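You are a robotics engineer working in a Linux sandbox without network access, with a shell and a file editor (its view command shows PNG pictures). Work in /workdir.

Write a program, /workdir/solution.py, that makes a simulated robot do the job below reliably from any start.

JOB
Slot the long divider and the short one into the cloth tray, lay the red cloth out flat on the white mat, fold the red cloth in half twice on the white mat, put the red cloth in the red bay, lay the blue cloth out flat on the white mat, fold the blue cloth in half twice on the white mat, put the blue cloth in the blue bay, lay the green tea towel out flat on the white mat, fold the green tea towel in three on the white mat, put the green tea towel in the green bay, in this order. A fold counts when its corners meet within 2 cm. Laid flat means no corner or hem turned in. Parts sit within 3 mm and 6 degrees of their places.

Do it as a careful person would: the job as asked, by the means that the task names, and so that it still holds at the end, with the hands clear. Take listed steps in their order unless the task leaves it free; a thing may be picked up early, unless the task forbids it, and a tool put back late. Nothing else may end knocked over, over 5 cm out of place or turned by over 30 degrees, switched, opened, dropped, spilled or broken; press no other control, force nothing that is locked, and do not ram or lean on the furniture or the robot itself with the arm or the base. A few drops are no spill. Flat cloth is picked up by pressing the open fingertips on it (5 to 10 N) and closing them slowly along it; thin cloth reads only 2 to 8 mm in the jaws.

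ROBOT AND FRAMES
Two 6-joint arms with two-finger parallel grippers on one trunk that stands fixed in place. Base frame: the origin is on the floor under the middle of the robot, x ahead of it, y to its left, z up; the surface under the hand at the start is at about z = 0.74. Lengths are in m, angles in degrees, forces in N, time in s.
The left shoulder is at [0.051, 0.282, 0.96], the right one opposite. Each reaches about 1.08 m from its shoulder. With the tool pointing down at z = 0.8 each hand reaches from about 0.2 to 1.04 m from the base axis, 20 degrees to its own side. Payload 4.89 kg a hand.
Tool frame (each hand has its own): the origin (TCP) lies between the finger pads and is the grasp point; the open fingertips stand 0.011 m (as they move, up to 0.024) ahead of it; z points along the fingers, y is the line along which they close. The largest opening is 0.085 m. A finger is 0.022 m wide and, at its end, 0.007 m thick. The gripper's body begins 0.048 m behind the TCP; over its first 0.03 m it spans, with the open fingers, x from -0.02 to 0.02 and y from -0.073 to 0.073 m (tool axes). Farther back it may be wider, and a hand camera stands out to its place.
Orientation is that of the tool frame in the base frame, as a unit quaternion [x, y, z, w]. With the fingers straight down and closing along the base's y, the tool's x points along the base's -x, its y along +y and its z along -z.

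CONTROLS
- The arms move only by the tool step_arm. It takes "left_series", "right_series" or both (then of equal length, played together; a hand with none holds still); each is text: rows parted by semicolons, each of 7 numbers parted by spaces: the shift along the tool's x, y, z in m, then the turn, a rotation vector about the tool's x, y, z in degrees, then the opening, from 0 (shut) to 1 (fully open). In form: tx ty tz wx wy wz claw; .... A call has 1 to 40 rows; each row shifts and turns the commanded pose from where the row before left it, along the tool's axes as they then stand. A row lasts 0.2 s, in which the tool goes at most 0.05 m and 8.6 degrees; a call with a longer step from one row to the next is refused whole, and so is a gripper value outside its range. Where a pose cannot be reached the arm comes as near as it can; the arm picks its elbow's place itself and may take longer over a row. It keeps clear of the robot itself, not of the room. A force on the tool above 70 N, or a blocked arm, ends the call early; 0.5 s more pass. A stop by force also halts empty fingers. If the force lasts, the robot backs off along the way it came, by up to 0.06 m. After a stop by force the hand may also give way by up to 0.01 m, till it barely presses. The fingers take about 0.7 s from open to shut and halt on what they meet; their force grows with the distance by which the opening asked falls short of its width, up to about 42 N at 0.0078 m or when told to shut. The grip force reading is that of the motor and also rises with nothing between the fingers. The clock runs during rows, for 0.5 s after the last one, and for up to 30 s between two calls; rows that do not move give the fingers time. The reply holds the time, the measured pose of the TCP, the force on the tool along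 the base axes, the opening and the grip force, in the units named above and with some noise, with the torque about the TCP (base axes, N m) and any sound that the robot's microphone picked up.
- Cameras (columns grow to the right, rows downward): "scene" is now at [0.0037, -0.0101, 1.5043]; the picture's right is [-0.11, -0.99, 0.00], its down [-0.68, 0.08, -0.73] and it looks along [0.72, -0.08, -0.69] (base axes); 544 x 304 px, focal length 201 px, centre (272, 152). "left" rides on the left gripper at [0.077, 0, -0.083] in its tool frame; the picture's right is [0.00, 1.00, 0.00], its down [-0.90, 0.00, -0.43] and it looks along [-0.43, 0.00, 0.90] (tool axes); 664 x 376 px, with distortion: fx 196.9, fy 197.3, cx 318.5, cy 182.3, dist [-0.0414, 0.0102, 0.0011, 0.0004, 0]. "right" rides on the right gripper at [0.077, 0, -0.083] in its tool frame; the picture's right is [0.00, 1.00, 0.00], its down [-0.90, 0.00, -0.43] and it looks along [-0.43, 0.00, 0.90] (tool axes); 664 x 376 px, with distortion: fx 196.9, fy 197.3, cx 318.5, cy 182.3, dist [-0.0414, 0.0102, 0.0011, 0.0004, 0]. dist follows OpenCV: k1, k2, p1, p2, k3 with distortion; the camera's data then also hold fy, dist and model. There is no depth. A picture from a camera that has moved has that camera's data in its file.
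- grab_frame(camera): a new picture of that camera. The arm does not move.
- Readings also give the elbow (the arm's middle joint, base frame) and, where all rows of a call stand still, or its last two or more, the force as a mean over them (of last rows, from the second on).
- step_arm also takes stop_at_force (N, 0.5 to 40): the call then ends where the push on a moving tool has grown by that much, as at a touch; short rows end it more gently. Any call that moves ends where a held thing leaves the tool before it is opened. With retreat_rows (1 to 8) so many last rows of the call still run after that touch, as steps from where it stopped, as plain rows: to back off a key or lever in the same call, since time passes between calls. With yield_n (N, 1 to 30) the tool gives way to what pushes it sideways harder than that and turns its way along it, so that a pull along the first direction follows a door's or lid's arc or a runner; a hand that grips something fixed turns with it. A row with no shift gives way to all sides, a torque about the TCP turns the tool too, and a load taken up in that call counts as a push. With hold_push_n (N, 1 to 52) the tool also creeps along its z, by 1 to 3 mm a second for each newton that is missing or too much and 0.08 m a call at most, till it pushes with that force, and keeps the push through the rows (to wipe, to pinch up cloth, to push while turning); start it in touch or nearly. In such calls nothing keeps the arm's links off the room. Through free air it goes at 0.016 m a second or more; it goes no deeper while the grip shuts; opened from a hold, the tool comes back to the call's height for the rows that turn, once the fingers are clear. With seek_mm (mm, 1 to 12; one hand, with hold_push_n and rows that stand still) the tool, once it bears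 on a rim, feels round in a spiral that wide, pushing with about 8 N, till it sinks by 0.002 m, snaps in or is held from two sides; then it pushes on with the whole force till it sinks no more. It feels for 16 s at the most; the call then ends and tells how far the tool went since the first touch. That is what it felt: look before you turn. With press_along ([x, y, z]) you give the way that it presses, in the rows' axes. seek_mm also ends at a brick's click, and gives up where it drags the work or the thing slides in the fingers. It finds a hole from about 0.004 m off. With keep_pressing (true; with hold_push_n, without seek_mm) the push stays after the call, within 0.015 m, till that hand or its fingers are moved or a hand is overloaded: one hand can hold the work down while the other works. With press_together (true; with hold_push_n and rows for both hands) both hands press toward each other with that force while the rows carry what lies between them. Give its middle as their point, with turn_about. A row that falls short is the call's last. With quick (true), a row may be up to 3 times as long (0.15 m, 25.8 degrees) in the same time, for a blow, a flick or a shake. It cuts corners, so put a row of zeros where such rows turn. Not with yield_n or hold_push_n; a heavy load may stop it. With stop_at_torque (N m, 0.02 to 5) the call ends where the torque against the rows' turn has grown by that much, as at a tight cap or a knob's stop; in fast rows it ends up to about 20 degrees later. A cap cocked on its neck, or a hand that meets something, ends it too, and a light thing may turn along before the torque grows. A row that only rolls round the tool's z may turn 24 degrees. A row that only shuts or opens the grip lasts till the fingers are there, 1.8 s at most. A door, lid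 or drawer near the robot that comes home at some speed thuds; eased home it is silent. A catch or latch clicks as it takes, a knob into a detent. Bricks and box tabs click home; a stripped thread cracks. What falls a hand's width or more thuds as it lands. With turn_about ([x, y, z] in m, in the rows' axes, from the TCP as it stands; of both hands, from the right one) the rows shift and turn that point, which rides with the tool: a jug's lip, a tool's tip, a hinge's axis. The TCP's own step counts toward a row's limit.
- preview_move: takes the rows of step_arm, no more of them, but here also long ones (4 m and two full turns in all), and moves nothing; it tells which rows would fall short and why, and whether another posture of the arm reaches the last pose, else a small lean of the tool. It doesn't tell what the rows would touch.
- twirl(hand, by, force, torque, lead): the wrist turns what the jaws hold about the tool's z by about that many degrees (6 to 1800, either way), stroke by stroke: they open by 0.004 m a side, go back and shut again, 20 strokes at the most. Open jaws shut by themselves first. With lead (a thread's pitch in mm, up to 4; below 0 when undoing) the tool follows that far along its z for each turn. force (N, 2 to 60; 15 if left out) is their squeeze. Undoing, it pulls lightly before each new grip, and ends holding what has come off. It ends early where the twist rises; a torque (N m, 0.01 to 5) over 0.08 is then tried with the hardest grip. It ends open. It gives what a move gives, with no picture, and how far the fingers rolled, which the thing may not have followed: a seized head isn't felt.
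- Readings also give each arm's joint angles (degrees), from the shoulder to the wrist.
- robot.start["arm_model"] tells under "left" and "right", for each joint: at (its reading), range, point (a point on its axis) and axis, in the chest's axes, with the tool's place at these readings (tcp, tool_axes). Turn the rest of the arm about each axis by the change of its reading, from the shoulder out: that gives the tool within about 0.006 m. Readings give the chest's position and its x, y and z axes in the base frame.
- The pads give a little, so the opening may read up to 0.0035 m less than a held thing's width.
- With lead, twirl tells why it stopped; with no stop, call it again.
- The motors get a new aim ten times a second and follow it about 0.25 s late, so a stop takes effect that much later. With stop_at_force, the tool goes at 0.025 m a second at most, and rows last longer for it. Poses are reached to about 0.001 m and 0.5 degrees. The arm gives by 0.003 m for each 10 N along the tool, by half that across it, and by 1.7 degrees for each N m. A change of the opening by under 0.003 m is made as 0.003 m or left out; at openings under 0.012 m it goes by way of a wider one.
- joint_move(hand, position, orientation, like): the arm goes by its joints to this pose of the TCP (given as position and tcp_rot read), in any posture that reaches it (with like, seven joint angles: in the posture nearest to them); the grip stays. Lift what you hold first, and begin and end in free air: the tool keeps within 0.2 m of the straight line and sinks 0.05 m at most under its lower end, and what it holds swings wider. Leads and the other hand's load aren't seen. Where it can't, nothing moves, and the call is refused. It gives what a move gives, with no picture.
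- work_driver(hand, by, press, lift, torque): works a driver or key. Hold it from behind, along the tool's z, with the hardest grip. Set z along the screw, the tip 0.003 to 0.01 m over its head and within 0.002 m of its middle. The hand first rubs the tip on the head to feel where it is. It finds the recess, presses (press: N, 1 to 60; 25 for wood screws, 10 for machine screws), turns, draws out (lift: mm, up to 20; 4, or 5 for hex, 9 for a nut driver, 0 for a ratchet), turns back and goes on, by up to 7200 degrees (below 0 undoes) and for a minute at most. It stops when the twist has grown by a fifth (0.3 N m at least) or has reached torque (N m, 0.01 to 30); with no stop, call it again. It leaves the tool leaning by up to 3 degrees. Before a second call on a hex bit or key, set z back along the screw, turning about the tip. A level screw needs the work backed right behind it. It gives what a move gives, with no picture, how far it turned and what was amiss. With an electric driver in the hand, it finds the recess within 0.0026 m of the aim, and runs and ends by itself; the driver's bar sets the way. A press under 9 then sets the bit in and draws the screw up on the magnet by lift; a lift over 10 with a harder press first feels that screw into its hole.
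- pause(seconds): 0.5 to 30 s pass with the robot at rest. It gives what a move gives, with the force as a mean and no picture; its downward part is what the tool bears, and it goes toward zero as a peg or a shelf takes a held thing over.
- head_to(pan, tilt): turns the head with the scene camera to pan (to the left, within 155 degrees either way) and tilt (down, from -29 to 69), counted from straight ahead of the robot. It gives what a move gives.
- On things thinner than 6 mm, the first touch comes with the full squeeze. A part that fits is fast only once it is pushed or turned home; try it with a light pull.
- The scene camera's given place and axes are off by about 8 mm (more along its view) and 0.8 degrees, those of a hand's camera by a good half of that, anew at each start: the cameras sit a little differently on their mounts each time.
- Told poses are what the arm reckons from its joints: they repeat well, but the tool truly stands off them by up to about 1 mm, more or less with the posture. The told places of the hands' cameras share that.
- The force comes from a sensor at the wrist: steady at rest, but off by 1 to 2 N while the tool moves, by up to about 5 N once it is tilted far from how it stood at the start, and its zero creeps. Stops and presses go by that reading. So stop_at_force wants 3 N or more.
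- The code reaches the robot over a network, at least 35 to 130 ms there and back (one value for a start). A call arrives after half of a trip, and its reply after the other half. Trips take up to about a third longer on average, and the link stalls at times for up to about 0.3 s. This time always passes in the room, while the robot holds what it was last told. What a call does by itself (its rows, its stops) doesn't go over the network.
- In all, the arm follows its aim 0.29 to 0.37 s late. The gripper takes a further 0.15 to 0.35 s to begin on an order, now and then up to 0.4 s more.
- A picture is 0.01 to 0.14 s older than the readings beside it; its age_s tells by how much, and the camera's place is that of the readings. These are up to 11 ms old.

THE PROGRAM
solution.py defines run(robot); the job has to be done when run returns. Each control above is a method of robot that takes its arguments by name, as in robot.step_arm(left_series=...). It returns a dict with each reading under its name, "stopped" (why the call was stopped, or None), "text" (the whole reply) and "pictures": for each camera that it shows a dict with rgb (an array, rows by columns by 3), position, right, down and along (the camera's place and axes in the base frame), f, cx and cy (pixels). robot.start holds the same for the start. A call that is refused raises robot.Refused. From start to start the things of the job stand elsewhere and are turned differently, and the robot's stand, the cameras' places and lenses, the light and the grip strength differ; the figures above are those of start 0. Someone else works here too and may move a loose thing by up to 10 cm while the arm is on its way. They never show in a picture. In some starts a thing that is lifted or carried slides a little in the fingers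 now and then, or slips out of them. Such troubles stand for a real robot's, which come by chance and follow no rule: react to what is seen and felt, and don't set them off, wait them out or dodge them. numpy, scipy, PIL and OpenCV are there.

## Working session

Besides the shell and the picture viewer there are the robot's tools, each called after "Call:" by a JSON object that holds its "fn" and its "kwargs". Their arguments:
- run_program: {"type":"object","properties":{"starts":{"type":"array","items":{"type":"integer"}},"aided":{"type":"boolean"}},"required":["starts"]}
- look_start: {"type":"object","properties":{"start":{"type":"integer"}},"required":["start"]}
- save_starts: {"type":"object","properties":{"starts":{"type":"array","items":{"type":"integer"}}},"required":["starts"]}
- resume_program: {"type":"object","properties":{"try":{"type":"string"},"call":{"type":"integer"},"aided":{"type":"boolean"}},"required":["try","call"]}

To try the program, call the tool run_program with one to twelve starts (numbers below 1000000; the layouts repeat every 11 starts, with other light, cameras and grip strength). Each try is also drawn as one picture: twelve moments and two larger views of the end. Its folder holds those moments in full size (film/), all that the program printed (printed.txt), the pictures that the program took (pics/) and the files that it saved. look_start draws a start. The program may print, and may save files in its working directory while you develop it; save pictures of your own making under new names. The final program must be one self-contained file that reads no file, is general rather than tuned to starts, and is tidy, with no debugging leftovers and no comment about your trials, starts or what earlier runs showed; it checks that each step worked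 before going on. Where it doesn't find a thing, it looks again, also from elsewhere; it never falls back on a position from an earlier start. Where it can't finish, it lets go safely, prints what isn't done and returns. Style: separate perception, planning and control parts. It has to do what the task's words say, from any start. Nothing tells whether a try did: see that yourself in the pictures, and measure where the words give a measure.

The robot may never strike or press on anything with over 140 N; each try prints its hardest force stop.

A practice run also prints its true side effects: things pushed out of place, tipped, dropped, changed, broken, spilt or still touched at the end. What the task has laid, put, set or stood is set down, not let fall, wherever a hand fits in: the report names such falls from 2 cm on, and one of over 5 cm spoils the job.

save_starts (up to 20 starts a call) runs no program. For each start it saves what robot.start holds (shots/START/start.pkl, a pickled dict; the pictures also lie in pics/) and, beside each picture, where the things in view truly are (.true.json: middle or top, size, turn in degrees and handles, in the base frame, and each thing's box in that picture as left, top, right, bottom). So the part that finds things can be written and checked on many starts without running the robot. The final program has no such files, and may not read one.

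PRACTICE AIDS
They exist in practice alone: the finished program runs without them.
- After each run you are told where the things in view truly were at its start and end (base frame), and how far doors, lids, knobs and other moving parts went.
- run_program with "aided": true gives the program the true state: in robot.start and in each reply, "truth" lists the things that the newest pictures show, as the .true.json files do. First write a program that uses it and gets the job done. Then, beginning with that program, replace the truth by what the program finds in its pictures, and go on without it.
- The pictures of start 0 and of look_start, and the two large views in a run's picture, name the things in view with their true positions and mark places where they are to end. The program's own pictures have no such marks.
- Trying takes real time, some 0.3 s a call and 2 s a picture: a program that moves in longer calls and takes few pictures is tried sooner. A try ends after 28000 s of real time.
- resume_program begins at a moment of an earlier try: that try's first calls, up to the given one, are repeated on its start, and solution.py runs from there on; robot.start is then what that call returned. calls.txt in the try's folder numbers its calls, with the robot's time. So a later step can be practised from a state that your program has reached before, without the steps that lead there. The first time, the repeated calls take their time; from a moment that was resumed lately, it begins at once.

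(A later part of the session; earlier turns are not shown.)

Call:
{"fn": "run_program", "kwargs": {"starts": [110,112,113,114,115,117,118,119,120,130,123,111], "aided": true}}

```text
start 110: the program ran to its end; ended at 1895 s after 800 calls; force stops 0; side effects: none; picture: runs/038_start110/film.png
truly, at the start (base frame, m): long divider middle [1.071, 0.129, 0.765], turned 50.0 degrees; short divider middle [0.936, 0.209, 0.771], turned -85.0 degrees; red cloth middle [0.74, 0.204, 0.755], its own corners [[0.727, 0.285, 0.741], [0.707, 0.188, 0.753], [0.7, 0.096, 0.743], [0.718, 0.15, 0.743]], 27% lying open; white mat top [0.74, -0.08, 0.742], turned -90.0 degrees; red bay top [0.692, -0.37, 0.744], turned -90.0 degrees; blue cloth middle [0.834, 0.211, 0.757], its own corners [[0.847, 0.188, 0.741], [0.799, 0.135, 0.75], [0.886, 0.243, 0.766], [0.883, 0.247, 0.741]], 18% lying open; blue bay top [0.692, -0.53, 0.744], turned -90.0 degrees; green tea towel middle [0.708, 0.374, 0.757], its own corners [[0.766, 0.448, 0.751], [0.744, 0.371, 0.741], [0.687, 0.29, 0.745], [0.659, 0.414, 0.741]], 21% lying open; green bay top [0.851, -0.45, 0.744], turned -90.0 degrees; cloth tray middle [0.77, -0.45, 0.757], turned -90.0 degrees; red tape gun middle [0.764, 0.554, 0.769], turned 10.0 degrees
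truly, at the end (base frame, m): long divider middle [0.771, -0.474, 0.769], turned -91.0 degrees; short divider middle [0.689, -0.473, 0.769], turned 179.0 degrees; red cloth middle [0.692, -0.388, 0.749], its own corners [[0.633, -0.33, 0.745], [0.637, -0.328, 0.745], [0.643, -0.335, 0.769], [0.631, -0.334, 0.758]], 25% lying open; white mat top [0.74, -0.08, 0.742], turned -90.0 degrees; red bay top [0.691, -0.393, 0.744], turned -91.0 degrees; blue cloth middle [0.687, -0.547, 0.75], its own corners [[0.627, -0.49, 0.757], [0.628, -0.492, 0.745], [0.631, -0.49, 0.758], [0.632, -0.489, 0.757]], 26% lying open; blue bay top [0.687, -0.553, 0.744], turned -91.0 degrees; green tea towel middle [0.843, -0.476, 0.75], its own corners [[0.776, -0.591, 0.756], [0.791, -0.362, 0.755], [0.911, -0.364, 0.757], [0.885, -0.572, 0.752]], 35% lying open; green bay top [0.848, -0.476, 0.744], turned -91.0 degrees; cloth tray middle [0.767, -0.474, 0.757], turned -91.0 degrees; red tape gun middle [0.764, 0.554, 0.769], turned 10.0 degrees
truly, parts that move: brown carton right wall turns from 90 (shut) to 0 (open) degrees: 2 at the start, 2 to 2 on the way, 2 at the end; brown carton right bottom flap turns from 90 (shut) to 0 (open) degrees: -0 at the start, -0 to -0 on the way, -0 at the end; brown carton back wall turns from 90 (shut) to 0 (open) degrees: 178 at the start, 178 to 178 on the way, 178 at the end; brown carton right top flap turns from 90 (shut) to 0 (open) degrees: -0 at the start, -0 to -0 on the way, -0 at the end; brown carton back bottom flap turns from 90 (shut) to 0 (open) degrees: 0 at the start, 0 to 0 on the way, 0 at the end; brown carton back top flap turns from 90 (shut) to 0 (open) degrees: 0 at the start, 0 to 0 on the way, 0 at the end

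start 112: the program ran to its end; ended at 1599 s after 624 calls; force stops 0; side effects: none; picture: runs/038_start112/film.png
truly, at the start (base frame, m): long divider middle [1.031, 0.042, 0.771], turned -63.0 degrees; short divider middle [0.992, 0.022, 0.771], turned -63.0 degrees; red cloth middle [0.696, 0.089, 0.758], its own corners [[0.679, 0.156, 0.741], [0.662, 0.058, 0.741], [0.71, -0.012, 0.743], [0.782, 0.037, 0.743]], 29% lying open; white mat top [0.74, -0.18, 0.742], turned -90.0 degrees; red bay top [0.692, -0.47, 0.744], turned -90.0 degrees; blue cloth middle [0.811, 0.104, 0.759], its own corners [[0.837, 0.093, 0.741], [0.747, 0.033, 0.741], [0.911, 0.165, 0.741], [0.812, 0.191, 0.741]], 33% lying open; blue bay top [0.692, -0.63, 0.744], turned -90.0 degrees; green tea towel middle [0.708, 0.274, 0.757], its own corners [[0.766, 0.348, 0.751], [0.744, 0.271, 0.741], [0.687, 0.19, 0.745], [0.659, 0.314, 0.741]], 21% lying open; green bay top [0.851, -0.55, 0.744], turned -90.0 degrees; cloth tray middle [0.77, -0.55, 0.757], turned -90.0 degrees; red tape gun middle [0.764, 0.454, 0.769], turned 10.0 degrees
truly, at the end (base frame, m): long divider middle [0.775, -0.55, 0.769], turned -90.0 degrees; short divider middle [0.693, -0.55, 0.769], turned -180.0 degrees; red cloth middle [0.696, -0.467, 0.749], its own corners [[0.63, -0.417, 0.745], [0.642, -0.41, 0.753], [0.637, -0.409, 0.745], [0.643, -0.413, 0.749]], 26% lying open; white mat top [0.74, -0.18, 0.742], turned -90.0 degrees; red bay top [0.693, -0.47, 0.744], turned -90.0 degrees; blue cloth middle [0.696, -0.625, 0.75], its own corners [[0.637, -0.573, 0.745], [0.64, -0.569, 0.753], [0.634, -0.57, 0.745], [0.642, -0.574, 0.748]], 26% lying open; blue bay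 top [0.693, -0.63, 0.744], turned -90.0 degrees; green tea towel middle [0.853, -0.554, 0.75], its own corners [[0.905, -0.432, 0.745], [0.877, -0.654, 0.75], [0.797, -0.675, 0.749], [0.801, -0.436, 0.759]], 33% lying open; green bay top [0.852, -0.55, 0.744], turned -90.0 degrees; red tape gun middle [0.764, 0.454, 0.769], turned 10.0 degrees; brown carton right bottom flap middle [0.648, 0.65, 0.746], turned to -0.0 degrees (shut 90.0, open 0.0); cloth tray middle [0.77, -0.55, 0.757], turned -90.0 degrees; brown carton back bottom flap middle [0.644, 0.68, 0.753], turned to 0.0 degrees (shut 90.0, open 0.0)
truly, parts that move: brown carton right bottom flap turns from 90 (shut) to 0 (open) degrees: -0 at the start, -0 to -0 on the way, -0 at the end; brown carton back bottom flap turns from 90 (shut) to 0 (open) degrees: 0 at the start, 0 to 0 on the way, 0 at the end; brown carton right wall turns from 90 (shut) to 0 (open) degrees: 2 at the start, 2 to 2 on the way, 2 at the end; brown carton right top flap turns from 90 (shut) to 0 (open) degrees: -0 at the start, -0 to -0 on the way, -0 at the end; brown carton back wall turns from 90 (shut) to 0 (open) degrees: 178 at the start, 178 to 178 on the way, 178 at the end; brown carton back top flap turns from 90 (shut) to 0 (open) degrees: 0 at the start, 0 to 0 on the way, 0 at the end

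start 113: the program ran to its end; ended at 1918 s after 796 calls; force stops 0; side effects: none; picture: runs/038_start113/film.png
truly, at the start (base frame, m): long divider middle [1.009, 0.194, 0.771], turned -65.0 degrees; short divider middle [0.969, 0.175, 0.771], turned -65.0 degrees; red cloth middle [0.712, 0.169, 0.758], its own corners [[0.68, 0.255, 0.741], [0.686, 0.144, 0.749], [0.688, 0.086, 0.743], [0.794, 0.113, 0.741]], 29% lying open; white mat top [0.74, -0.08, 0.742], turned -90.0 degrees; red bay top [0.692, -0.37, 0.744], turned -90.0 degrees; blue cloth middle [0.818, 0.21, 0.755], its own corners [[0.849, 0.194, 0.741], [0.799, 0.12, 0.764], [0.832, 0.149, 0.747], [0.861, 0.31, 0.741]], 31% lying open; blue bay top [0.692, -0.53, 0.744], turned -90.0 degrees; green tea towel middle [0.708, 0.374, 0.757], its own corners [[0.766, 0.448, 0.751], [0.744, 0.371, 0.741], [0.687, 0.29, 0.745], [0.659, 0.414, 0.741]], 21% lying open; green bay top [0.851, -0.45, 0.744], turned -90.0 degrees; cloth tray middle [0.77, -0.45, 0.757], turned -90.0 degrees; red tape gun middle [0.764, 0.554, 0.769], turned 10.0 degrees
truly, at the end (base frame, m): long divider middle [0.774, -0.45, 0.769], turned 90.0 degrees; short divider middle [0.692, -0.451, 0.769], turned -180.0 degrees; red cloth middle [0.692, -0.368, 0.749], its own corners [[0.635, -0.313, 0.766], [0.649, -0.321, 0.748], [0.637, -0.31, 0.755], [0.629, -0.312, 0.755]], 26% lying open; white mat top [0.74, -0.08, 0.742], turned -90.0 degrees; red bay top [0.692, -0.371, 0.744], turned -90.0 degrees; blue cloth middle [0.694, -0.526, 0.749], its own corners [[0.629, -0.475, 0.753], [0.637, -0.471, 0.751], [0.633, -0.472, 0.745], [0.637, -0.475, 0.755]], 26% lying open; blue bay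 top [0.693, -0.531, 0.744], turned -90.0 degrees; green tea towel middle [0.857, -0.45, 0.749], its own corners [[0.903, -0.56, 0.748], [0.886, -0.324, 0.745], [0.797, -0.351, 0.757], [0.838, -0.581, 0.745]], 36% lying open; green bay top [0.852, -0.451, 0.744], turned -90.0 degrees; cloth tray middle [0.77, -0.451, 0.757], turned -90.0 degrees; red tape gun middle [0.764, 0.554, 0.769], turned 10.0 degrees
truly, parts that move: brown carton right wall turns from 90 (shut) to 0 (open) degrees: 2 at the start, 2 to 2 on the way, 2 at the end; brown carton right bottom flap turns from 90 (shut) to 0 (open) degrees: -0 at the start, -0 to -0 on the way, -0 at the end; brown carton right top flap turns from 90 (shut) to 0 (open) degrees: -0 at the start, -0 to -0 on the way, -0 at the end; brown carton back wall turns from 90 (shut) to 0 (open) degrees: 178 at the start, 178 to 178 on the way, 178 at the end; brown carton back bottom flap turns from 90 (shut) to 0 (open) degrees: 0 at the start, 0 to 0 on the way, 0 at the end; brown carton back top flap turns from 90 (shut) to 0 (open) degrees: 0 at the start, 0 to 0 on the way, 0 at the end

start 114: the program ran to its end; ended at 1343 s after 642 calls; force stops 0; side effects: none; picture: runs/038_start114/film.png
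truly, at the start (base frame, m): long divider middle [0.964, 0.29, 0.765], turned -94.0 degrees; short divider middle [1.058, 0.19, 0.771], turned -108.0 degrees; red cloth middle [0.724, 0.211, 0.756], its own corners [[0.654, 0.31, 0.741], [0.669, 0.197, 0.744], [0.707, 0.13, 0.743], [0.776, 0.168, 0.741]], 29% lying open; white mat top [0.74, -0.03, 0.742], turned -90.0 degrees; red bay top [0.692, -0.32, 0.744], turned -90.0 degrees; blue cloth middle [0.834, 0.261, 0.757], its own corners [[0.847, 0.238, 0.741], [0.8, 0.185, 0.749], [0.885, 0.293, 0.766], [0.883, 0.297, 0.741]], 18% lying open; blue bay top [0.692, -0.48, 0.744], turned -90.0 degrees; green tea towel middle [0.668, 0.404, 0.755], its own corners [[0.723, 0.518, 0.741], [0.706, 0.408, 0.741], [0.713, 0.331, 0.745], [0.593, 0.381, 0.741]], 30% lying open; green bay top [0.851, -0.4, 0.744], turned -90.0 degrees; cloth tray middle [0.77, -0.4, 0.757], turned -90.0 degrees; red tape gun middle [0.764, 0.604, 0.769], turned 10.0 degrees
truly, at the end (base frame, m): long divider middle [0.774, -0.4, 0.769], turned 90.0 degrees; short divider middle [0.692, -0.4, 0.769], turned 0.0 degrees; red cloth middle [0.693, -0.316, 0.749], its own corners [[0.638, -0.259, 0.745], [0.637, -0.262, 0.758], [0.63, -0.261, 0.755], [0.638, -0.258, 0.746]], 25% lying open; white mat top [0.74, -0.03, 0.742], turned -90.0 degrees; red bay top [0.693, -0.32, 0.744], turned -90.0 degrees; blue cloth middle [0.7, -0.421, 0.77], its own corners [[0.761, -0.324, 0.758], [0.757, -0.327, 0.76], [0.631, -0.422, 0.749], [0.642, -0.422, 0.752]], 30% lying open; blue bay top [0.693, -0.48, 0.744], turned -90.0 degrees; green tea towel middle [0.668, 0.404, 0.755], its own corners [[0.723, 0.518, 0.741], [0.706, 0.408, 0.741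], [0.713, 0.331, 0.745], [0.593, 0.381, 0.741]], 30% lying open; green bay top [0.852, -0.4, 0.744], turned -90.0 degrees; cloth tray middle [0.77, -0.4, 0.757], turned -90.0 degrees
truly, parts that move: brown carton right wall turns from 90 (shut) to 0 (open) degrees: 2 at the start, 2 to 2 on the way, 2 at the end; brown carton back wall turns from 90 (shut) to 0 (open) degrees: 178 at the start, 178 to 178 on the way, 178 at the end; brown carton back top flap turns from 90 (shut) to 0 (open) degrees: 0 at the start, 0 to 0 on the way, 0 at the end; brown carton back bottom flap turns from 90 (shut) to 0 (open) degrees: 0 at the start, 0 to 0 on the way, 0 at the end; brown carton right top flap turns from 90 (shut) to 0 (open) degrees: -0 at the start, -0 to -0 on the way, -0 at the end; brown carton right bottom flap turns from 90 (shut) to 0 (open) degrees: -0 at the start, -0 to -0 on the way, -0 at the end
Stopped because a move was cut short: stopped in row 7 (right hand): the arm was blocked (forearm on something outside); the commanded pose is now the measured one. Not done: lay out, fold and stow the blue cloth; lay out, fold and stow the green tea towel.

start 115: the program ran to its end; ended at 1298 s after 574 calls; force stops 0; side effects: none; picture: runs/038_start115/film.png
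truly, at the start (base frame, m): long divider middle [0.984, 0.158, 0.771], turned -92.0 degrees; short divider middle [0.94, 0.16, 0.771], turned -92.0 degrees; red cloth middle [0.719, 0.172, 0.759], its own corners [[0.639, 0.229, 0.741], [0.685, 0.151, 0.741], [0.685, 0.099, 0.743], [0.734, 0.131, 0.786]], 20% lying open; white mat top [0.74, -0.08, 0.742], turned -90.0 degrees; red bay top [0.692, -0.37, 0.744], turned -90.0 degrees; blue cloth middle [0.825, 0.197, 0.759], its own corners [[0.859, 0.17, 0.741], [0.796, 0.126, 0.741], [0.876, 0.153, 0.771], [0.856, 0.305, 0.741]], 31% lying open; blue bay top [0.692, -0.53, 0.744], turned -90.0 degrees; green tea towel middle [0.745, 0.355, 0.757], its own corners [[0.807, 0.461, 0.741], [0.788, 0.353, 0.741], [0.783, 0.287, 0.743], [0.66, 0.357, 0.741]], 28% lying open; green bay top [0.851, -0.45, 0.744], turned -90.0 degrees; cloth tray middle [0.77, -0.45, 0.757], turned -90.0 degrees
truly, at the end (base frame, m): long divider middle [0.772, -0.463, 0.769], turned 89.0 degrees; short divider middle [0.69, -0.463, 0.769], turned 179.0 degrees; red cloth middle [0.694, -0.378, 0.749], its own corners [[0.634, -0.319, 0.754], [0.627, -0.323, 0.751], [0.639, -0.322, 0.749], [0.644, -0.321, 0.745]], 27% lying open; white mat top [0.74, -0.08, 0.742], turned -90.0 degrees; red bay top [0.691, -0.382, 0.744], turned -91.0 degrees; blue cloth middle [0.688, -0.538, 0.748], its own corners [[0.63, -0.482, 0.748], [0.627, -0.48, 0.745], [0.635, -0.481, 0.76], [0.626, -0.483, 0.749]], 26% lying open; blue bay top [0.689, -0.542, 0.744], turned -91.0 degrees; green tea towel middle [0.847, -0.468, 0.75], its own corners [[0.905, -0.356, 0.745], [0.903, -0.569, 0.757], [0.774, -0.576, 0.746], [0.809, -0.351, 0.769]],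 33% lying open; green bay top [0.849, -0.464, 0.744], turned -91.0 degrees; cloth tray middle [0.768, -0.463, 0.757], turned -91.0 degrees; red tape gun middle [0.764, 0.554, 0.769], turned 10.0 degrees

start 117: the program ran to its end; ended at 1304 s after 534 calls; force stops 0; side effects: none; picture: runs/038_start117/film.png
truly, at the start (base frame, m): long divider middle [1.073, 0.195, 0.765], turned 78.0 degrees; short divider middle [0.93, 0.202, 0.771], turned -92.0 degrees; red cloth middle [0.732, 0.199, 0.759], its own corners [[0.698, 0.301, 0.741], [0.682, 0.187, 0.745], [0.708, 0.09, 0.743], [0.753, 0.208, 0.795]], 26% lying open; white mat top [0.74, -0.08, 0.742], turned -90.0 degrees; red bay top [0.692, -0.37, 0.744], turned -90.0 degrees; blue cloth middle [0.834, 0.211, 0.757], its own corners [[0.847, 0.188, 0.741], [0.799, 0.135, 0.75], [0.885, 0.243, 0.766], [0.883, 0.247, 0.741]], 18% lying open; blue bay top [0.692, -0.53, 0.744], turned -90.0 degrees; green tea towel middle [0.708, 0.374, 0.757], its own corners [[0.766, 0.448, 0.751], [0.744, 0.371, 0.741], [0.686, 0.29, 0.748], [0.659, 0.414, 0.741]], 21% lying open; green bay top [0.851, -0.45, 0.744], turned -90.0 degrees; cloth tray middle [0.77, -0.45, 0.757], turned -90.0 degrees; red tape gun middle [0.764, 0.554, 0.769], turned 10.0 degrees
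truly, at the end (base frame, m): long divider middle [0.774, -0.461, 0.769], turned -91.0 degrees; short divider middle [0.691, -0.459, 0.769], turned -1.0 degrees; red cloth middle [0.693, -0.377, 0.749], its own corners [[0.63, -0.32, 0.755], [0.637, -0.321, 0.752], [0.636, -0.319, 0.749], [0.635, -0.32, 0.756]], 27% lying open; white mat top [0.74, -0.08, 0.742], turned -90.0 degrees; red bay top [0.693, -0.379, 0.744], turned -91.0 degrees; blue cloth middle [0.692, -0.533, 0.749], its own corners [[0.634, -0.482, 0.762], [0.641, -0.478, 0.763], [0.632, -0.477, 0.746], [0.632, -0.476, 0.748]], 25% lying open; blue bay top [0.691, -0.539, 0.744], turned -91.0 degrees; green tea towel middle [0.857, -0.463, 0.749], its own corners [[0.803, -0.349, 0.758], [0.812, -0.582, 0.753], [0.906, -0.58, 0.75], [0.882, -0.363, 0.745]], 34% lying open; green bay top [0.851, -0.461, 0.744], turned -91.0 degrees; cloth tray middle [0.769, -0.46, 0.757], turned -91.0 degrees; red tape gun middle [0.764, 0.554, 0.769], turned 10.0 degrees
truly, parts that move: brown carton right wall turns from 90 (shut) to 0 (open) degrees: 2 at the start, 2 to 2 on the way, 2 at the end; brown carton right bottom flap turns from 90 (shut) to 0 (open) degrees: -0 at the start, -0 to -0 on the way, -0 at the end; brown carton right top flap turns from 90 (shut) to 0 (open) degrees: -0 at the start, -0 to -0 on the way, -0 at the end; brown carton back wall turns from 90 (shut) to 0 (open) degrees: 178 at the start, 178 to 178 on the way, 178 at the end; brown carton back bottom flap turns from 90 (shut) to 0 (open) degrees: 0 at the start, 0 to 0 on the way, 0 at the end; brown carton back top flap turns from 90 (shut) to 0 (open) degrees: 0 at the start, 0 to 0 on the way, 0 at the end

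start 118: the program ran to its end; ended at 1719 s after 755 calls; force stops 0; side effects: none; picture: runs/038_start118/film.png
truly, at the start (base frame, m): long divider middle [1.109, 0.263, 0.765], turned -86.0 degrees; short divider middle [0.933, 0.28, 0.771], turned -90.0 degrees; red cloth middle [0.724, 0.215, 0.757], its own corners [[0.718, 0.293, 0.741], [0.666, 0.246, 0.746], [0.695, 0.102, 0.743], [0.747, 0.192, 0.786]], 32% lying open; white mat top [0.74, -0.03, 0.742], turned -90.0 degrees; red bay top [0.692, -0.32, 0.744], turned -90.0 degrees; blue cloth middle [0.834, 0.261, 0.757], its own corners [[0.847, 0.238, 0.741], [0.799, 0.185, 0.75], [0.886, 0.293, 0.766], [0.883, 0.297, 0.741]], 18% lying open; blue bay top [0.692, -0.48, 0.744], turned -90.0 degrees; green tea towel middle [0.651, 0.398, 0.754], its own corners [[0.726, 0.495, 0.741], [0.696, 0.396, 0.741], [0.686, 0.339, 0.741], [0.591, 0.402, 0.741]], 31% lying open; green bay top [0.851, -0.4, 0.744], turned -90.0 degrees; cloth tray middle [0.77, -0.4, 0.757], turned -90.0 degrees
truly, at the end (base frame, m): long divider middle [0.773, -0.401, 0.769], turned 90.0 degrees; short divider middle [0.691, -0.401, 0.769], turned 0.0 degrees; red cloth middle [0.692, -0.319, 0.749], its own corners [[0.631, -0.261, 0.746], [0.631, -0.264, 0.748], [0.631, -0.268, 0.757], [0.646, -0.264, 0.762]], 26% lying open; white mat top [0.74, -0.03, 0.742], turned -90.0 degrees; red bay top [0.692, -0.321, 0.744], turned -90.0 degrees; blue cloth middle [0.696, -0.478, 0.749], its own corners [[0.641, -0.422, 0.748], [0.64, -0.425, 0.749], [0.628, -0.427, 0.758], [0.633, -0.426, 0.761]], 26% lying open; blue bay top [0.691, -0.481, 0.744], turned -90.0 degrees; green tea towel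 middle [0.85, -0.398, 0.749], its own corners [[0.888, -0.504, 0.754], [0.914, -0.286, 0.745], [0.796, -0.291, 0.756], [0.814, -0.523, 0.751]], 33% lying open; green bay top [0.851, -0.402, 0.744], turned -90.0 degrees; cloth tray middle [0.769, -0.402, 0.757], turned -90.0 degrees
truly, parts that move: brown carton right bottom flap turns from 90 (shut) to 0 (open) degrees: -0 at the start, -0 to -0 on the way, -0 at the end; brown carton right wall turns from 90 (shut) to 0 (open) degrees: 2 at the start, 2 to 2 on the way, 2 at the end; brown carton back bottom flap turns from 90 (shut) to 0 (open) degrees: 0 at the start, 0 to 0 on the way, 0 at the end; brown carton back wall turns from 90 (shut) to 0 (open) degrees: 178 at the start, 178 to 178 on the way, 178 at the end; brown carton right top flap turns from 90 (shut) to 0 (open) degrees: -0 at the start, -0 to -0 on the way, -0 at the end

start 119: the program ran to its end; ended at 2718 s after 1069 calls; force stops 0; side effects: none; picture: runs/038_start119/film.png
truly, at the start (base frame, m): long divider middle [0.978, -0.108, 0.771], turned -81.0 degrees; short divider middle [0.935, -0.114, 0.771], turned -81.0 degrees; red cloth middle [0.714, -0.136, 0.758], its own corners [[0.706, -0.046, 0.741], [0.668, -0.136, 0.743], [0.642, -0.228, 0.745], [0.762, -0.203, 0.755]], 32% lying open; white mat top [0.74, -0.38, 0.742], turned -90.0 degrees; red bay top [0.692, -0.67, 0.744], turned -90.0 degrees; blue cloth middle [0.808, -0.114, 0.756], its own corners [[0.84, -0.118, 0.742], [0.772, -0.189, 0.741], [0.868, -0.154, 0.746], [0.822, 0.001, 0.741]], 29% lying open; blue bay top [0.692, -0.83, 0.744], turned -90.0 degrees; green tea towel middle [0.708, 0.074, 0.757], its own corners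 [[0.766, 0.148, 0.751], [0.744, 0.071, 0.741], [0.687, -0.01, 0.745], [0.659, 0.114, 0.741]], 21% lying open; green bay top [0.851, -0.75, 0.744], turned -90.0 degrees; red tape gun middle [0.764, 0.254, 0.769], turned 10.0 degrees; cloth tray middle [0.77, -0.75, 0.757], turned -90.0 degrees; divider stand middle [0.957, -0.111, 0.751], turned -81.0 degrees
truly, at the end (base frame, m): long divider middle [0.774, -0.749, 0.769], turned -90.0 degrees; short divider middle [0.692, -0.75, 0.769], turned -180.0 degrees; red cloth middle [0.69, -0.668, 0.749], its own corners [[0.624, -0.616, 0.745], [0.633, -0.609, 0.751], [0.638, -0.612, 0.757], [0.634, -0.61, 0.756]], 26% lying open; white mat top [0.74, -0.38, 0.742], turned -90.0 degrees; red bay top [0.692, -0.67, 0.744], turned -90.0 degrees; blue cloth middle [0.696, -0.826, 0.75], its own corners [[0.63, -0.77, 0.75], [0.648, -0.771, 0.755], [0.635, -0.777, 0.763], [0.642, -0.768, 0.753]], 25% lying open; blue bay top [0.692, -0.83, 0.744], turned -90.0 degrees; green tea towel middle [0.743, -0.36, 0.745], its own corners [[0.823, -0.542, 0.758], [0.613, -0.51, 0.757], [0.649, -0.174, 0.744], [0.872, -0.219, 0.757]], 92% lying open; green bay top [0.851, -0.75, 0.744], turned -90.0 degrees; divider stand middle [0.957, -0.111, 0.751], turned -81.0 degrees; cloth tray middle [0.77, -0.75, 0.757], turned -90.0 degrees
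truly, parts that move: brown carton right bottom flap turns from 90 (shut) to 0 (open) degrees: -0 at the start, -0 to -0 on the way, -0 at the end; brown carton back bottom flap turns from 90 (shut) to 0 (open) degrees: 0 at the start, 0 to 0 on the way, 0 at the end; brown carton right wall turns from 90 (shut) to 0 (open) degrees: 2 at the start, 2 to 2 on the way, 2 at the end; brown carton back wall turns from 90 (shut) to 0 (open) degrees: 178 at the start, 178 to 178 on the way, 178 at the end; brown carton front bottom flap turns from 90 (shut) to 0 (open) degrees: 0 at the start, 0 to 0 on the way, 0 at the end; brown carton left bottom flap turns from 90 (shut) to 0 (open) degrees: 0 at the start, 0 to 0 on the way, 0 at the end; brown carton back top flap turns from 90 (shut) to 0 (open) degrees: 0 at the start, 0 to 0 on the way, 0 at the end; brown carton right top flap turns from 90 (shut) to 0 (open) degrees: -0 at the start, -0 to -0 on the way, -0 at the end

start 120: the program ran to its end; ended at 1210 s after 498 calls; force stops 0; side effects: none; picture: runs/038_start120/film.png
truly, at the start (base frame, m): long divider middle [1.098, 0.28, 0.765], turned -104.0 degrees; short divider middle [0.93, 0.21, 0.771], turned -93.0 degrees; red cloth middle [0.737, 0.203, 0.758], its own corners [[0.707, 0.264, 0.741], [0.702, 0.155, 0.751], [0.731, 0.088, 0.743], [0.716, 0.186, 0.781]], 25% lying open; white mat top [0.74, -0.08, 0.742], turned -90.0 degrees; red bay top [0.692, -0.37, 0.744], turned -90.0 degrees; blue cloth middle [0.834, 0.211, 0.757], its own corners [[0.847, 0.188, 0.741], [0.799, 0.135, 0.75], [0.886, 0.243, 0.766], [0.883, 0.247, 0.741]], 18% lying open; blue bay top [0.692, -0.53, 0.744], turned -90.0 degrees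; green tea towel middle [0.708, 0.374, 0.757], its own corners [[0.766, 0.448, 0.751], [0.744, 0.371, 0.741], [0.687, 0.29, 0.745], [0.659, 0.414, 0.741]], 21% lying open; green bay top [0.851, -0.45, 0.744], turned -90.0 degrees; cloth tray middle [0.77, -0.45, 0.757], turned -90.0 degrees
truly, at the end (base frame, m): long divider middle [0.773, -0.462, 0.769], turned -91.0 degrees; short divider middle [0.691, -0.46, 0.769], turned 179.0 degrees; red cloth middle [0.696, -0.376, 0.749], its own corners [[0.639, -0.321, 0.751], [0.638, -0.327, 0.751], [0.642, -0.311, 0.751], [0.646, -0.31, 0.752]], 27% lying open; white mat top [0.74, -0.08, 0.742], turned -90.0 degrees; red bay top [0.693, -0.38, 0.744], turned -91.0 degrees; blue cloth middle [0.69, -0.536, 0.75], its own corners [[0.624, -0.487, 0.745], [0.64, -0.483, 0.756], [0.625, -0.482, 0.755], [0.633, -0.479, 0.747]], 26% lying open; blue bay top [0.69, -0.54, 0.744], turned -91.0 degrees; green tea towel middle [0.86, -0.464, 0.749], its own corners [[0.917, -0.577, 0.749], [0.91, -0.343, 0.745], [0.805, -0.345, 0.755], [0.816, -0.589, 0.761]], 34% lying open; green bay top [0.85, -0.463, 0.744], turned -91.0 degrees; cloth tray middle [0.769, -0.461, 0.757], turned -91.0 degrees; red tape gun middle [0.764, 0.554, 0.769], turned 10.0 degrees
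truly, parts that move: brown carton right wall turns from 90 (shut) to 0 (open) degrees: 2 at the start, 2 to 2 on the way, 2 at the end; brown carton right bottom flap turns from 90 (shut) to 0 (open) degrees: -0 at the start, -0 to -0 on the way, -0 at the end; brown carton back wall turns from 90 (shut) to 0 (open) degrees: 178 at the start, 178 to 178 on the way, 178 at the end; brown carton right top flap turns from 90 (shut) to 0 (open) degrees: -0 at the start, -0 to -0 on the way, -0 at the end; brown carton back bottom flap turns from 90 (shut) to 0 (open) degrees: 0 at the start, 0 to 0 on the way, 0 at the end; brown carton back top flap turns from 90 (shut) to 0 (open) degrees: 0 at the start, 0 to 0 on the way, 0 at the end

start 130: the program ran to its end; ended at 1968 s after 824 calls; force stops 0; side effects: none; picture: runs/038_start130/film.png
truly, at the start (base frame, m): long divider middle [0.978, -0.108, 0.771], turned -81.0 degrees; short divider middle [0.935, -0.114, 0.771], turned -81.0 degrees; red cloth middle [0.714, -0.136, 0.758], its own corners [[0.706, -0.046, 0.741], [0.668, -0.136, 0.743], [0.642, -0.228, 0.745], [0.762, -0.203, 0.755]], 32% lying open; white mat top [0.74, -0.38, 0.742], turned -90.0 degrees; red bay top [0.692, -0.67, 0.744], turned -90.0 degrees; blue cloth middle [0.808, -0.114, 0.756], its own corners [[0.84, -0.118, 0.742], [0.772, -0.189, 0.741], [0.868, -0.154, 0.746], [0.822, 0.001, 0.741]], 29% lying open; blue bay top [0.692, -0.83, 0.744], turned -90.0 degrees; green tea towel middle [0.708, 0.074, 0.757], its own corners [[0.766, 0.148, 0.751], [0.744, 0.071, 0.741], [0.687, -0.01, 0.745], [0.659, 0.114, 0.741]], 21% lying open; green bay top [0.851, -0.75, 0.744], turned -90.0 degrees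; red tape gun middle [0.764, 0.254, 0.769], turned 10.0 degrees
truly, at the end (base frame, m): long divider middle [0.774, -0.75, 0.769], turned -90.0 degrees; short divider middle [0.694, -0.75, 0.769], turned 0.0 degrees; red cloth middle [0.715, -0.297, 0.745], its own corners [[0.583, -0.404, 0.745], [0.609, -0.17, 0.743], [0.832, -0.186, 0.743], [0.809, -0.42, 0.753]], 90% lying open; white mat top [0.74, -0.38, 0.742], turned -90.0 degrees; red bay top [0.692, -0.67, 0.744], turned -90.0 degrees; blue cloth middle [0.737, 0.071, 0.778], its own corners [[0.755, 0.026, 0.741], [0.661, 0.037, 0.769], [0.804, 0.059, 0.763], [0.764, 0.031, 0.764]], 22% lying open; blue bay top [0.692, -0.83, 0.744], turned -90.0 degrees; green tea towel middle [0.707, 0.071, 0.754], its own corners [[0.783, 0.146, 0.741], [0.745, 0.071, 0.741], [0.69, -0.011, 0.744], [0.657, 0.114, 0.741]], 22% lying open; green bay top [0.851, -0.75, 0.744], turned -90.0 degrees; brown carton right bottom flap middle [0.648, 0.45, 0.746], turned to -0.0 degrees (shut 90.0, open 0.0); brown carton back bottom flap middle [0.644, 0.48, 0.753], turned to 0.0 degrees (shut 90.0, open 0.0); brown carton right wall middle [0.73, 0.45, 0.746], turned to 2.0 degrees (shut 90.0, open 0.0); brown carton back wall middle [0.73, 0.48, 0.753], turned to 178.0 degrees (shut 90.0, open 0.0); red tape gun middle [0.764, 0.254, 0.769], turned 10.0 degrees; brown carton front bottom flap middle [0.644, 0.62, 0.744], turned to 0.0 degrees (shut 90.0, open 0.0); brown carton left bottom flap middle [0.648, 0.65, 0.75], turned to 0.0 degrees (shut 90.0, open 0.0)
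truly, parts that move: brown carton right bottom flap turns from 90 (shut) to 0 (open) degrees: -0 at the start, -0 to -0 on the way, -0 at the end; brown carton back bottom flap turns from 90 (shut) to 0 (open) degrees: 0 at the start, 0 to 0 on the way, 0 at the end; brown carton right wall turns from 90 (shut) to 0 (open) degrees: 2 at the start, 2 to 2 on the way, 2 at the end; brown carton back wall turns from 90 (shut) to 0 (open) degrees: 178 at the start, 178 to 178 on the way, 178 at the end; brown carton front bottom flap turns from 90 (shut) to 0 (open) degrees: 0 at the start, 0 to 0 on the way, 0 at the end; brown carton left bottom flap turns from 90 (shut) to 0 (open) degrees: 0 at the start, 0 to 0 on the way, 0 at the end; brown carton back top flap turns from 90 (shut) to 0 (open) degrees: 0 at the start, 0 to 0 on the way, 0 at the end; brown carton right top flap turns from 90 (shut) to 0 (open) degrees: -0 at the start, -0 to -0 on the way, -0 at the end
Stopped because the red cloth does not come to lie flat. Not done: lay out, fold and stow the red cloth; lay out, fold and stow the blue cloth; lay out, fold and stow the green tea towel.

start 123: the program ran to its end; ended at 2029 s after 860 calls; force stops 1, the hardest at 70 N; side effects: none; picture: runs/038_start123/film.png
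truly, at the start (base frame, m): long divider middle [1.031, 0.042, 0.771], turned -63.0 degrees; short divider middle [0.992, 0.022, 0.771], turned -63.0 degrees; red cloth middle [0.696, 0.089, 0.758], its own corners [[0.679, 0.156, 0.741], [0.662, 0.058, 0.741], [0.71, -0.012, 0.743], [0.782, 0.037, 0.743]], 29% lying open; white mat top [0.74, -0.18, 0.742], turned -90.0 degrees; red bay top [0.692, -0.47, 0.744], turned -90.0 degrees; blue cloth middle [0.811, 0.104, 0.759], its own corners [[0.837, 0.093, 0.741], [0.747, 0.033, 0.741], [0.911, 0.165, 0.741], [0.812, 0.191, 0.741]], 33% lying open; blue bay top [0.692, -0.63, 0.744], turned -90.0 degrees; green tea towel middle [0.708, 0.274, 0.757], its own corners [[0.766, 0.348, 0.751], [0.744, 0.271, 0.741], [0.687, 0.19, 0.745], [0.659, 0.314, 0.741]], 21% lying open; green bay top [0.851, -0.55, 0.744], turned -90.0 degrees; cloth tray middle [0.77, -0.55, 0.757], turned -90.0 degrees; red tape gun middle [0.764, 0.454, 0.769], turned 10.0 degrees
truly, at the end (base frame, m): long divider middle [0.775, -0.549, 0.769], turned -90.0 degrees; short divider middle [0.693, -0.55, 0.769], turned -180.0 degrees; red cloth middle [0.698, -0.466, 0.749], its own corners [[0.647, -0.401, 0.76], [0.635, -0.417, 0.766], [0.652, -0.415, 0.763], [0.639, -0.417, 0.749]], 27% lying open; white mat top [0.74, -0.18, 0.742], turned -90.0 degrees; red bay top [0.694, -0.47, 0.744], turned -90.0 degrees; blue cloth middle [0.696, -0.623, 0.749], its own corners [[0.638, -0.568, 0.75], [0.641, -0.565, 0.745], [0.639, -0.566, 0.75], [0.642, -0.582, 0.754]], 26% lying open; blue bay top [0.693, -0.63, 0.744], turned -90.0 degrees; green tea towel middle [0.848, -0.553, 0.749], its own corners [[0.917, -0.431, 0.745], [0.892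, -0.667, 0.752], [0.79, -0.679, 0.752], [0.8, -0.445, 0.765]], 35% lying open; green bay top [0.852, -0.55, 0.744], turned -90.0 degrees; red tape gun middle [0.764, 0.454, 0.769], turned 10.0 degrees; brown carton right bottom flap middle [0.648, 0.65, 0.746], turned to -0.0 degrees (shut 90.0, open 0.0); cloth tray middle [0.771, -0.55, 0.757], turned -90.0 degrees; brown carton back bottom flap middle [0.644, 0.68, 0.753], turned to 0.0 degrees (shut 90.0, open 0.0)
truly, parts that move: brown carton right bottom flap turns from 90 (shut) to 0 (open) degrees: -0 at the start, -0 to -0 on the way, -0 at the end; brown carton back bottom flap turns from 90 (shut) to 0 (open) degrees: 0 at the start, 0 to 0 on the way, 0 at the end; brown carton right wall turns from 90 (shut) to 0 (open) degrees: 2 at the start, 2 to 2 on the way, 2 at the end; brown carton back wall turns from 90 (shut) to 0 (open) degrees: 178 at the start, 178 to 178 on the way, 178 at the end; brown carton right top flap turns from 90 (shut) to 0 (open) degrees: -0 at the start, -0 to -0 on the way, -0 at the end; brown carton back top flap turns from 90 (shut) to 0 (open) degrees: 0 at the start, 0 to 0 on the way, 0 at the end

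start 111: the program ran to its end; ended at 549 s after 247 calls; force stops 0; side effects: none; picture: runs/038_start111/film.png
truly, at the start (base frame, m): long divider middle [1.021, 0.113, 0.771], turned -82.0 degrees; short divider middle [0.978, 0.106, 0.771], turned -82.0 degrees; red cloth middle [0.719, 0.118, 0.759], its own corners [[0.671, 0.212, 0.747], [0.681, 0.101, 0.744], [0.679, 0.032, 0.743], [0.71, 0.114, 0.79]], 24% lying open; white mat top [0.74, -0.13, 0.742], turned -90.0 degrees; red bay top [0.692, -0.42, 0.744], turned -90.0 degrees; blue cloth middle [0.812, 0.142, 0.76], its own corners [[0.848, 0.126, 0.741], [0.782, 0.069, 0.741], [0.808, 0.177, 0.77], [0.82, 0.241, 0.741]], 23% lying open; blue bay top [0.692, -0.58, 0.744], turned -90.0 degrees; green tea towel middle [0.673, 0.311, 0.755], its own corners [[0.715, 0.423, 0.741], [0.723, 0.301, 0.741], [0.711, 0.246, 0.741], [0.576, 0.334, 0.741]], 32% lying open; green bay top [0.851, -0.5, 0.744], turned -90.0 degrees; cloth tray middle [0.77, -0.5, 0.757], turned -90.0 degrees; red tape gun middle [0.764, 0.504, 0.769], turned 10.0 degrees
truly, at the end (base frame, m): long divider middle [0.776, -0.5, 0.769], turned 90.0 degrees; short divider middle [0.696, -0.5, 0.769], turned 0.0 degrees; red cloth middle [0.706, 0.15, 0.748], its own corners [[0.686, 0.317, 0.755], [0.803, 0.133, 0.741], [0.746, 0.107, 0.769], [0.634, 0.142, 0.741]], 43% lying open; white mat top [0.74, -0.13, 0.742], turned -90.0 degrees; red bay top [0.694, -0.42, 0.744], turned -90.0 degrees; blue cloth middle [0.668, 0.414, 0.768], its own corners [[0.741, 0.336, 0.773], [0.744, 0.422, 0.779], [0.688, 0.402, 0.741], [0.626, 0.331, 0.743]], 28% lying open; blue bay top [0.694, -0.58,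 0.744], turned -90.0 degrees; green tea towel middle [0.71, 0.383, 0.761], its own corners [[0.707, 0.406, 0.745], [0.69, 0.416, 0.762], [0.701, 0.348, 0.747], [0.712, 0.381, 0.774]], 13% lying open; green bay top [0.853, -0.5, 0.744], turned -90.0 degrees; red tape gun middle [0.764, 0.504, 0.769], turned 10.0 degrees; cloth tray middle [0.771, -0.5, 0.757], turned -90.0 degrees
truly, parts that move: brown carton right wall turns from 90 (shut) to 0 (open) degrees: 2 at the start, 2 to 2 on the way, 2 at the end; brown carton back wall turns from 90 (shut) to 0 (open) degrees: 178 at the start, 178 to 178 on the way, 178 at the end; brown carton back bottom flap turns from 90 (shut) to 0 (open) degrees: 0 at the start, 0 to 0 on the way, 0 at the end; brown carton back top flap turns from 90 (shut) to 0 (open) degrees: 0 at the start, 0 to 0 on the way, 0 at the end; brown carton right bottom flap turns from 90 (shut) to 0 (open) degrees: -0 at the start, -0 to -0 on the way, -0 at the end; brown carton right top flap turns from 90 (shut) to 0 (open) degrees: -0 at the start, -0 to -0 on the way, -0 at the end
Stopped because the red cloth is caught in another cloth and does not come free. Not done: lay out, fold and stow the red cloth; lay out, fold and stow the blue cloth; lay out, fold and stow the green tea towel.
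```

```bash
cd /workdir; for d in runs/038_*; do echo "== $d $(grep -a -E "DONE|^real" $d/log.txt | sed -E 's/\(.*\)//;s/DONE//;s/divider//' | tr '\n' ' ' | tr -s ' ' | cut -c1-150)"; grep -a -E "SETBACK|SCOOP.*MISSED" $d/log.txt | cut -c1-130 | uniq -c; done
```

```text
== runs/038_start110  long T192 short T307 red 11 T879 blue 12 T1606 green 34 T3367 real 3368.797926425934 
      1   SETBACK the first fold of the green tea towel went amiss
== runs/038_start111  long T152 short T259 real 945.5667703151703 
== runs/038_start112  long T161 short T311 red 5 T715 blue 10 T1382 green 22 T2833 real 2835.0964403152466 
      1   SETBACK the first fold of the green tea towel went amiss
== runs/038_start113  long T159 short T262 red 9 T898 blue 10 T1484 green 40 T3471 real 3472.6814246177673 
      1   SETBACK the first fold of the green tea towel went amiss
== runs/038_start114  long T155 short T263 red 8 T782 real 2169.7376067638397 
      1   SETBACK the blue cloth could not be brought to the table's edge
      1   SETBACK a move was cut short: stopped in row 7 (right hand): the arm was blocked; the commanded pose is now the measured one
      5   SETBACK a move was cut short: stopped in row 7 (right hand): the arm was blocked (forearm on something outside); the commanded p
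      2   SETBACK a move was cut short: stopped in row 7 (right hand): the arm was blocked; the commanded pose is now the measured one
      1   SETBACK a move was cut short: stopped in row 7 (right hand): the arm was blocked (forearm on something outside); the commanded p
== runs/038_start115  long T156 short T258 red 4 T670 blue 9 T1155 green 18 T2207 real 2209.1045932769775 
      1   SETBACK the first fold of the green tea towel went amiss
== runs/038_start117  long T167 short T280 red 7 T738 blue 7 T1213 green 17 T2226 real 2228.21000957489 
== runs/038_start118  long T158 short T481 red 16 T1363 blue 7 T1888 green 18 T2843 real 2844.444776058197 
== runs/038_start119  long T150 short T236 red 15 T1070 blue 49 T3828 real 4807.644733905792 
      1   SETBACK the blue cloth did not come to lie folded in its bay
== runs/038_start120  long T168 short T271 red 5 T642 blue 10 T1302 green 11 T1991 real 1992.780005455017 
== runs/038_start123  long T152 short T249 red 33 T1849 blue 19 T2926 green 8 T3467 real 3468.8421726226807 
      2   SETBACK the red cloth could not be brought to the table's edge
      1   SETBACK the first fold of the blue cloth went amiss
== runs/038_start130  long T151 short T262 real 3352.6228535175323 
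      2   SETBACK the red cloth could not be brought to the table's edge
      1   SETBACK the first fold of the red cloth went amiss
      1   SETBACK the second fold of the red cloth went amiss
      1   SETBACK the red cloth does not come to lie flat
```

```bash
cd /workdir; for d in runs/038_*; do echo "== $d"; grep -a -E "RES (L2|L4|bay) (red|blue)" $d/log.txt | awk '{printf "%s%s:%s/%s ", ($3!=c?"\n   "$3" ":""),$2,$6,$8; c=$3}'; echo; done
```

```text
== runs/038_start110

   red L2:6/6 L2:12/18 L4:11/25 L4:12/26 bay:12/26 
   blue L2:6/17 L2:5/18 L4:5/16 L4:7/19 bay:6/13 
== runs/038_start111

== runs/038_start112

   red L2:16/19 L2:15/18 L4:16/17 L4:14/17 bay:14/16 
   blue L2:9/15 L2:9/11 L4:13/13 L4:7/12 bay:9/10 
== runs/038_start113

   red L2:11/15 L2:10/16 L4:25/25 L4:25/27 bay:22/24 
   blue L2:7/12 L2:6/13 L4:14/14 L4:14/14 bay:10/11 
== runs/038_start114

   red L2:1/6 L2:4/5 L4:8/15 L4:11/13 bay:8/13 
   blue L2:31/33 L2:30/35 L2:8/8 L2:10/11 L4:20/22 L4:22/23 bay:11/11 bay:11/11 bay:11/11 bay:11/11 bay:11/11 bay:11/11 bay:11/11 bay:11/11 bay:11/11 bay:11/11 
== runs/038_start115

   red L2:11/12 L2:7/15 L2:6/11 L2:7/10 L4:76/78 L4:28/28 L4:24/24 L4:23/24 bay:17/18 
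   blue L2:6/8 L2:6/8 L4:6/18 L4:7/23 bay:8/16 
== runs/038_start117

   red L2:11/14 L2:10/13 L4:12/13 L4:11/12 bay:8/10 
   blue L2:7/7 L2:9/9 L4:7/19 L4:6/17 bay:9/19 
== runs/038_start118

   red L2:12/16 L2:13/17 L4:12/19 L4:11/22 bay:16/23 
   blue L2:3/3 L2:4/5 L4:13/19 L4:16/19 bay:14/17 
== runs/038_start119

   red L2:8/9 L2:9/20 L4:12/16 L4:10/23 bay:15/19 
   blue L2:17/18 L2:18/22 L4:18/22 L4:18/27 bay:11/11 bay:11/11 L2:17/18 L2:17/19 L4:15/21 L4:14/22 bay:18/19 
== runs/038_start120

   red L2:8/13 L2:8/13 L4:22/22 L4:22/22 bay:20/20 
   blue L2:20/20 L2:20/20 L4:15/19 L4:15/24 bay:16/19 
== runs/038_start123

   red L2:1/6 L2:4/8 L2:8/12 L2:10/12 L2:6/11 L2:7/11 L2:7/11 L2:6/11 L2:23/24 L2:21/21 L4:21/22 L4:22/22 bay:20/21 
   blue L2:32/35 L2:10/20 L2:11/20 L4:18/20 L4:18/20 bay:17/19 
== runs/038_start130

   red L2:6/10 L2:4/12 L2:5/13 L4:6/10 L2:11/11 L2:11/11 L4:15/15 L2:25/25 L2:30/30 L2:25/32 L2:28/35 
```

```bash
cd /workdir; cat dev/seq.py dev/g.py; for s in 114 123 130; do echo == $s; grep -a -B9 "could not be brought" runs/038_start$s/log.txt | grep -a -v -E "^\[" | cut -c1-170; done
```

```text
# seq.py RUN SIZE COLS start:first:last ...   (drawn rounds)
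import sys
exec(open('/workdir/dev/load.py').read())
run,size,cols=sys.argv[1],int(sys.argv[2]),int(sys.argv[3]); ims=[]
for a in sys.argv[4:]:
    s,i,j=map(int,a.split(':'))
    row=[cv2.resize(cv2.imread(f),(size,size),interpolation=cv2.INTER_AREA) for f in sorted(glob.glob(f'/workdir/runs/{run}_start{s}/d*.png'))[i:j]]
    ims+=row+[row[0]*0]*(-len(row)%cols)
cv2.imwrite('/workdir/v/a.png',tile(ims,cols))
# g.py RUN COLS SCALE n n n ... : raw pictures
import sys,glob,cv2,numpy as np
exec(open('/workdir/dev/load.py').read())
r=sorted(glob.glob(f'/workdir/runs/{sys.argv[1]}*'))[-1]; sc=float(sys.argv[3]); ims=[]
for n in sys.argv[4:]:
    f=glob.glob(r+(f'/{n[0]}{int(n[1:]):04d}.png' if n[0]=='d' else f'/g{int(n):04d}_*.png'))[0]; im=cv2.imread(f)
    if 'scene' in f: im=im[90:230,170:400]; im=cv2.resize(im,None,fx=2.7,fy=2.7,interpolation=cv2.INTER_CUBIC)
    im=cv2.resize((255*(im/255)**0.75).astype(np.uint8),None,fx=sc,fy=sc,interpolation=cv2.INTER_AREA); cv2.putText(im,n,(3,16),0,0.55,(0,255,255),2); ims.append(im)
cv2.imwrite('/workdir/v/a.png',tile(ims,int(sys.argv[2])))
== 114
  VIEW blue 0.51 0.51 at [-68, -18] box [258, 131] 1 true [12, 247, 35, 234] z [12, 14, -7, 10] top 19 T1200
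  RES L2 blue 332 max2 30 max3 35  [3 21 z12] [12 14 z14] [-0 25 z-7] [21 4 z10] box [258, 131]
  SETBACK the blue cloth could not be brought to the table's edge
== 123
  VIEW red 0.46 0.43 at [-75, 79] box [216, 123] -2 true [210, 12, 217, 3] z [7, -41, -34, 10] top 10 T629
  RES L2 red 244 max2 10 max3 12  [-1 4 z7] [12 6 z-41] [4 0 z-34] [0 3 z10] box [216, 123]
  SETBACK the red cloth could not be brought to the table's edge
--
  VIEW red 0.45 0.43 at [-76, 86] box [223, 122] 3 true [228, 11, 220, 10] z [-27, 14, 5, -36] top 14 T1161
  RES L2 red 377 max2 6 max3 11  [-1 -2 z-27] [-0 8 z14] [2 2 z5] [4 -1 z-36] box [223, 122]
  SETBACK the red cloth could not be brought to the table's edge
== 130
  SCOOP ['left', 'right'] ok
  VIEW red 0.26 0.25 at [-8, 111] box [126, 121] 90 true [10, 9, 6, 4] z [2, 11, 4, 4] top 20 T852
  RES L4 red 295 max2 6 max3 10  [-1 8 z2] [3 6 z11] [-1 2 z4] [2 7 z4] box [126, 121]
  SETBACK the red cloth could not be brought to the table's edge
--
  SCOOP ['left', 'right'] ok
  VIEW red 0.26 0.24 at [-3, 115] box [123, 122] 88 true [6, 10, 15, 8] z [1, 6, 3, 2] top 23 T1425
  RES L4 red 423 max2 15 max3 15  [3 3 z1] [7 4 z6] [-2 8 z3] [11 1 z2] box [123, 122]
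  SETBACK the red cloth could not be brought to the table's edge
```

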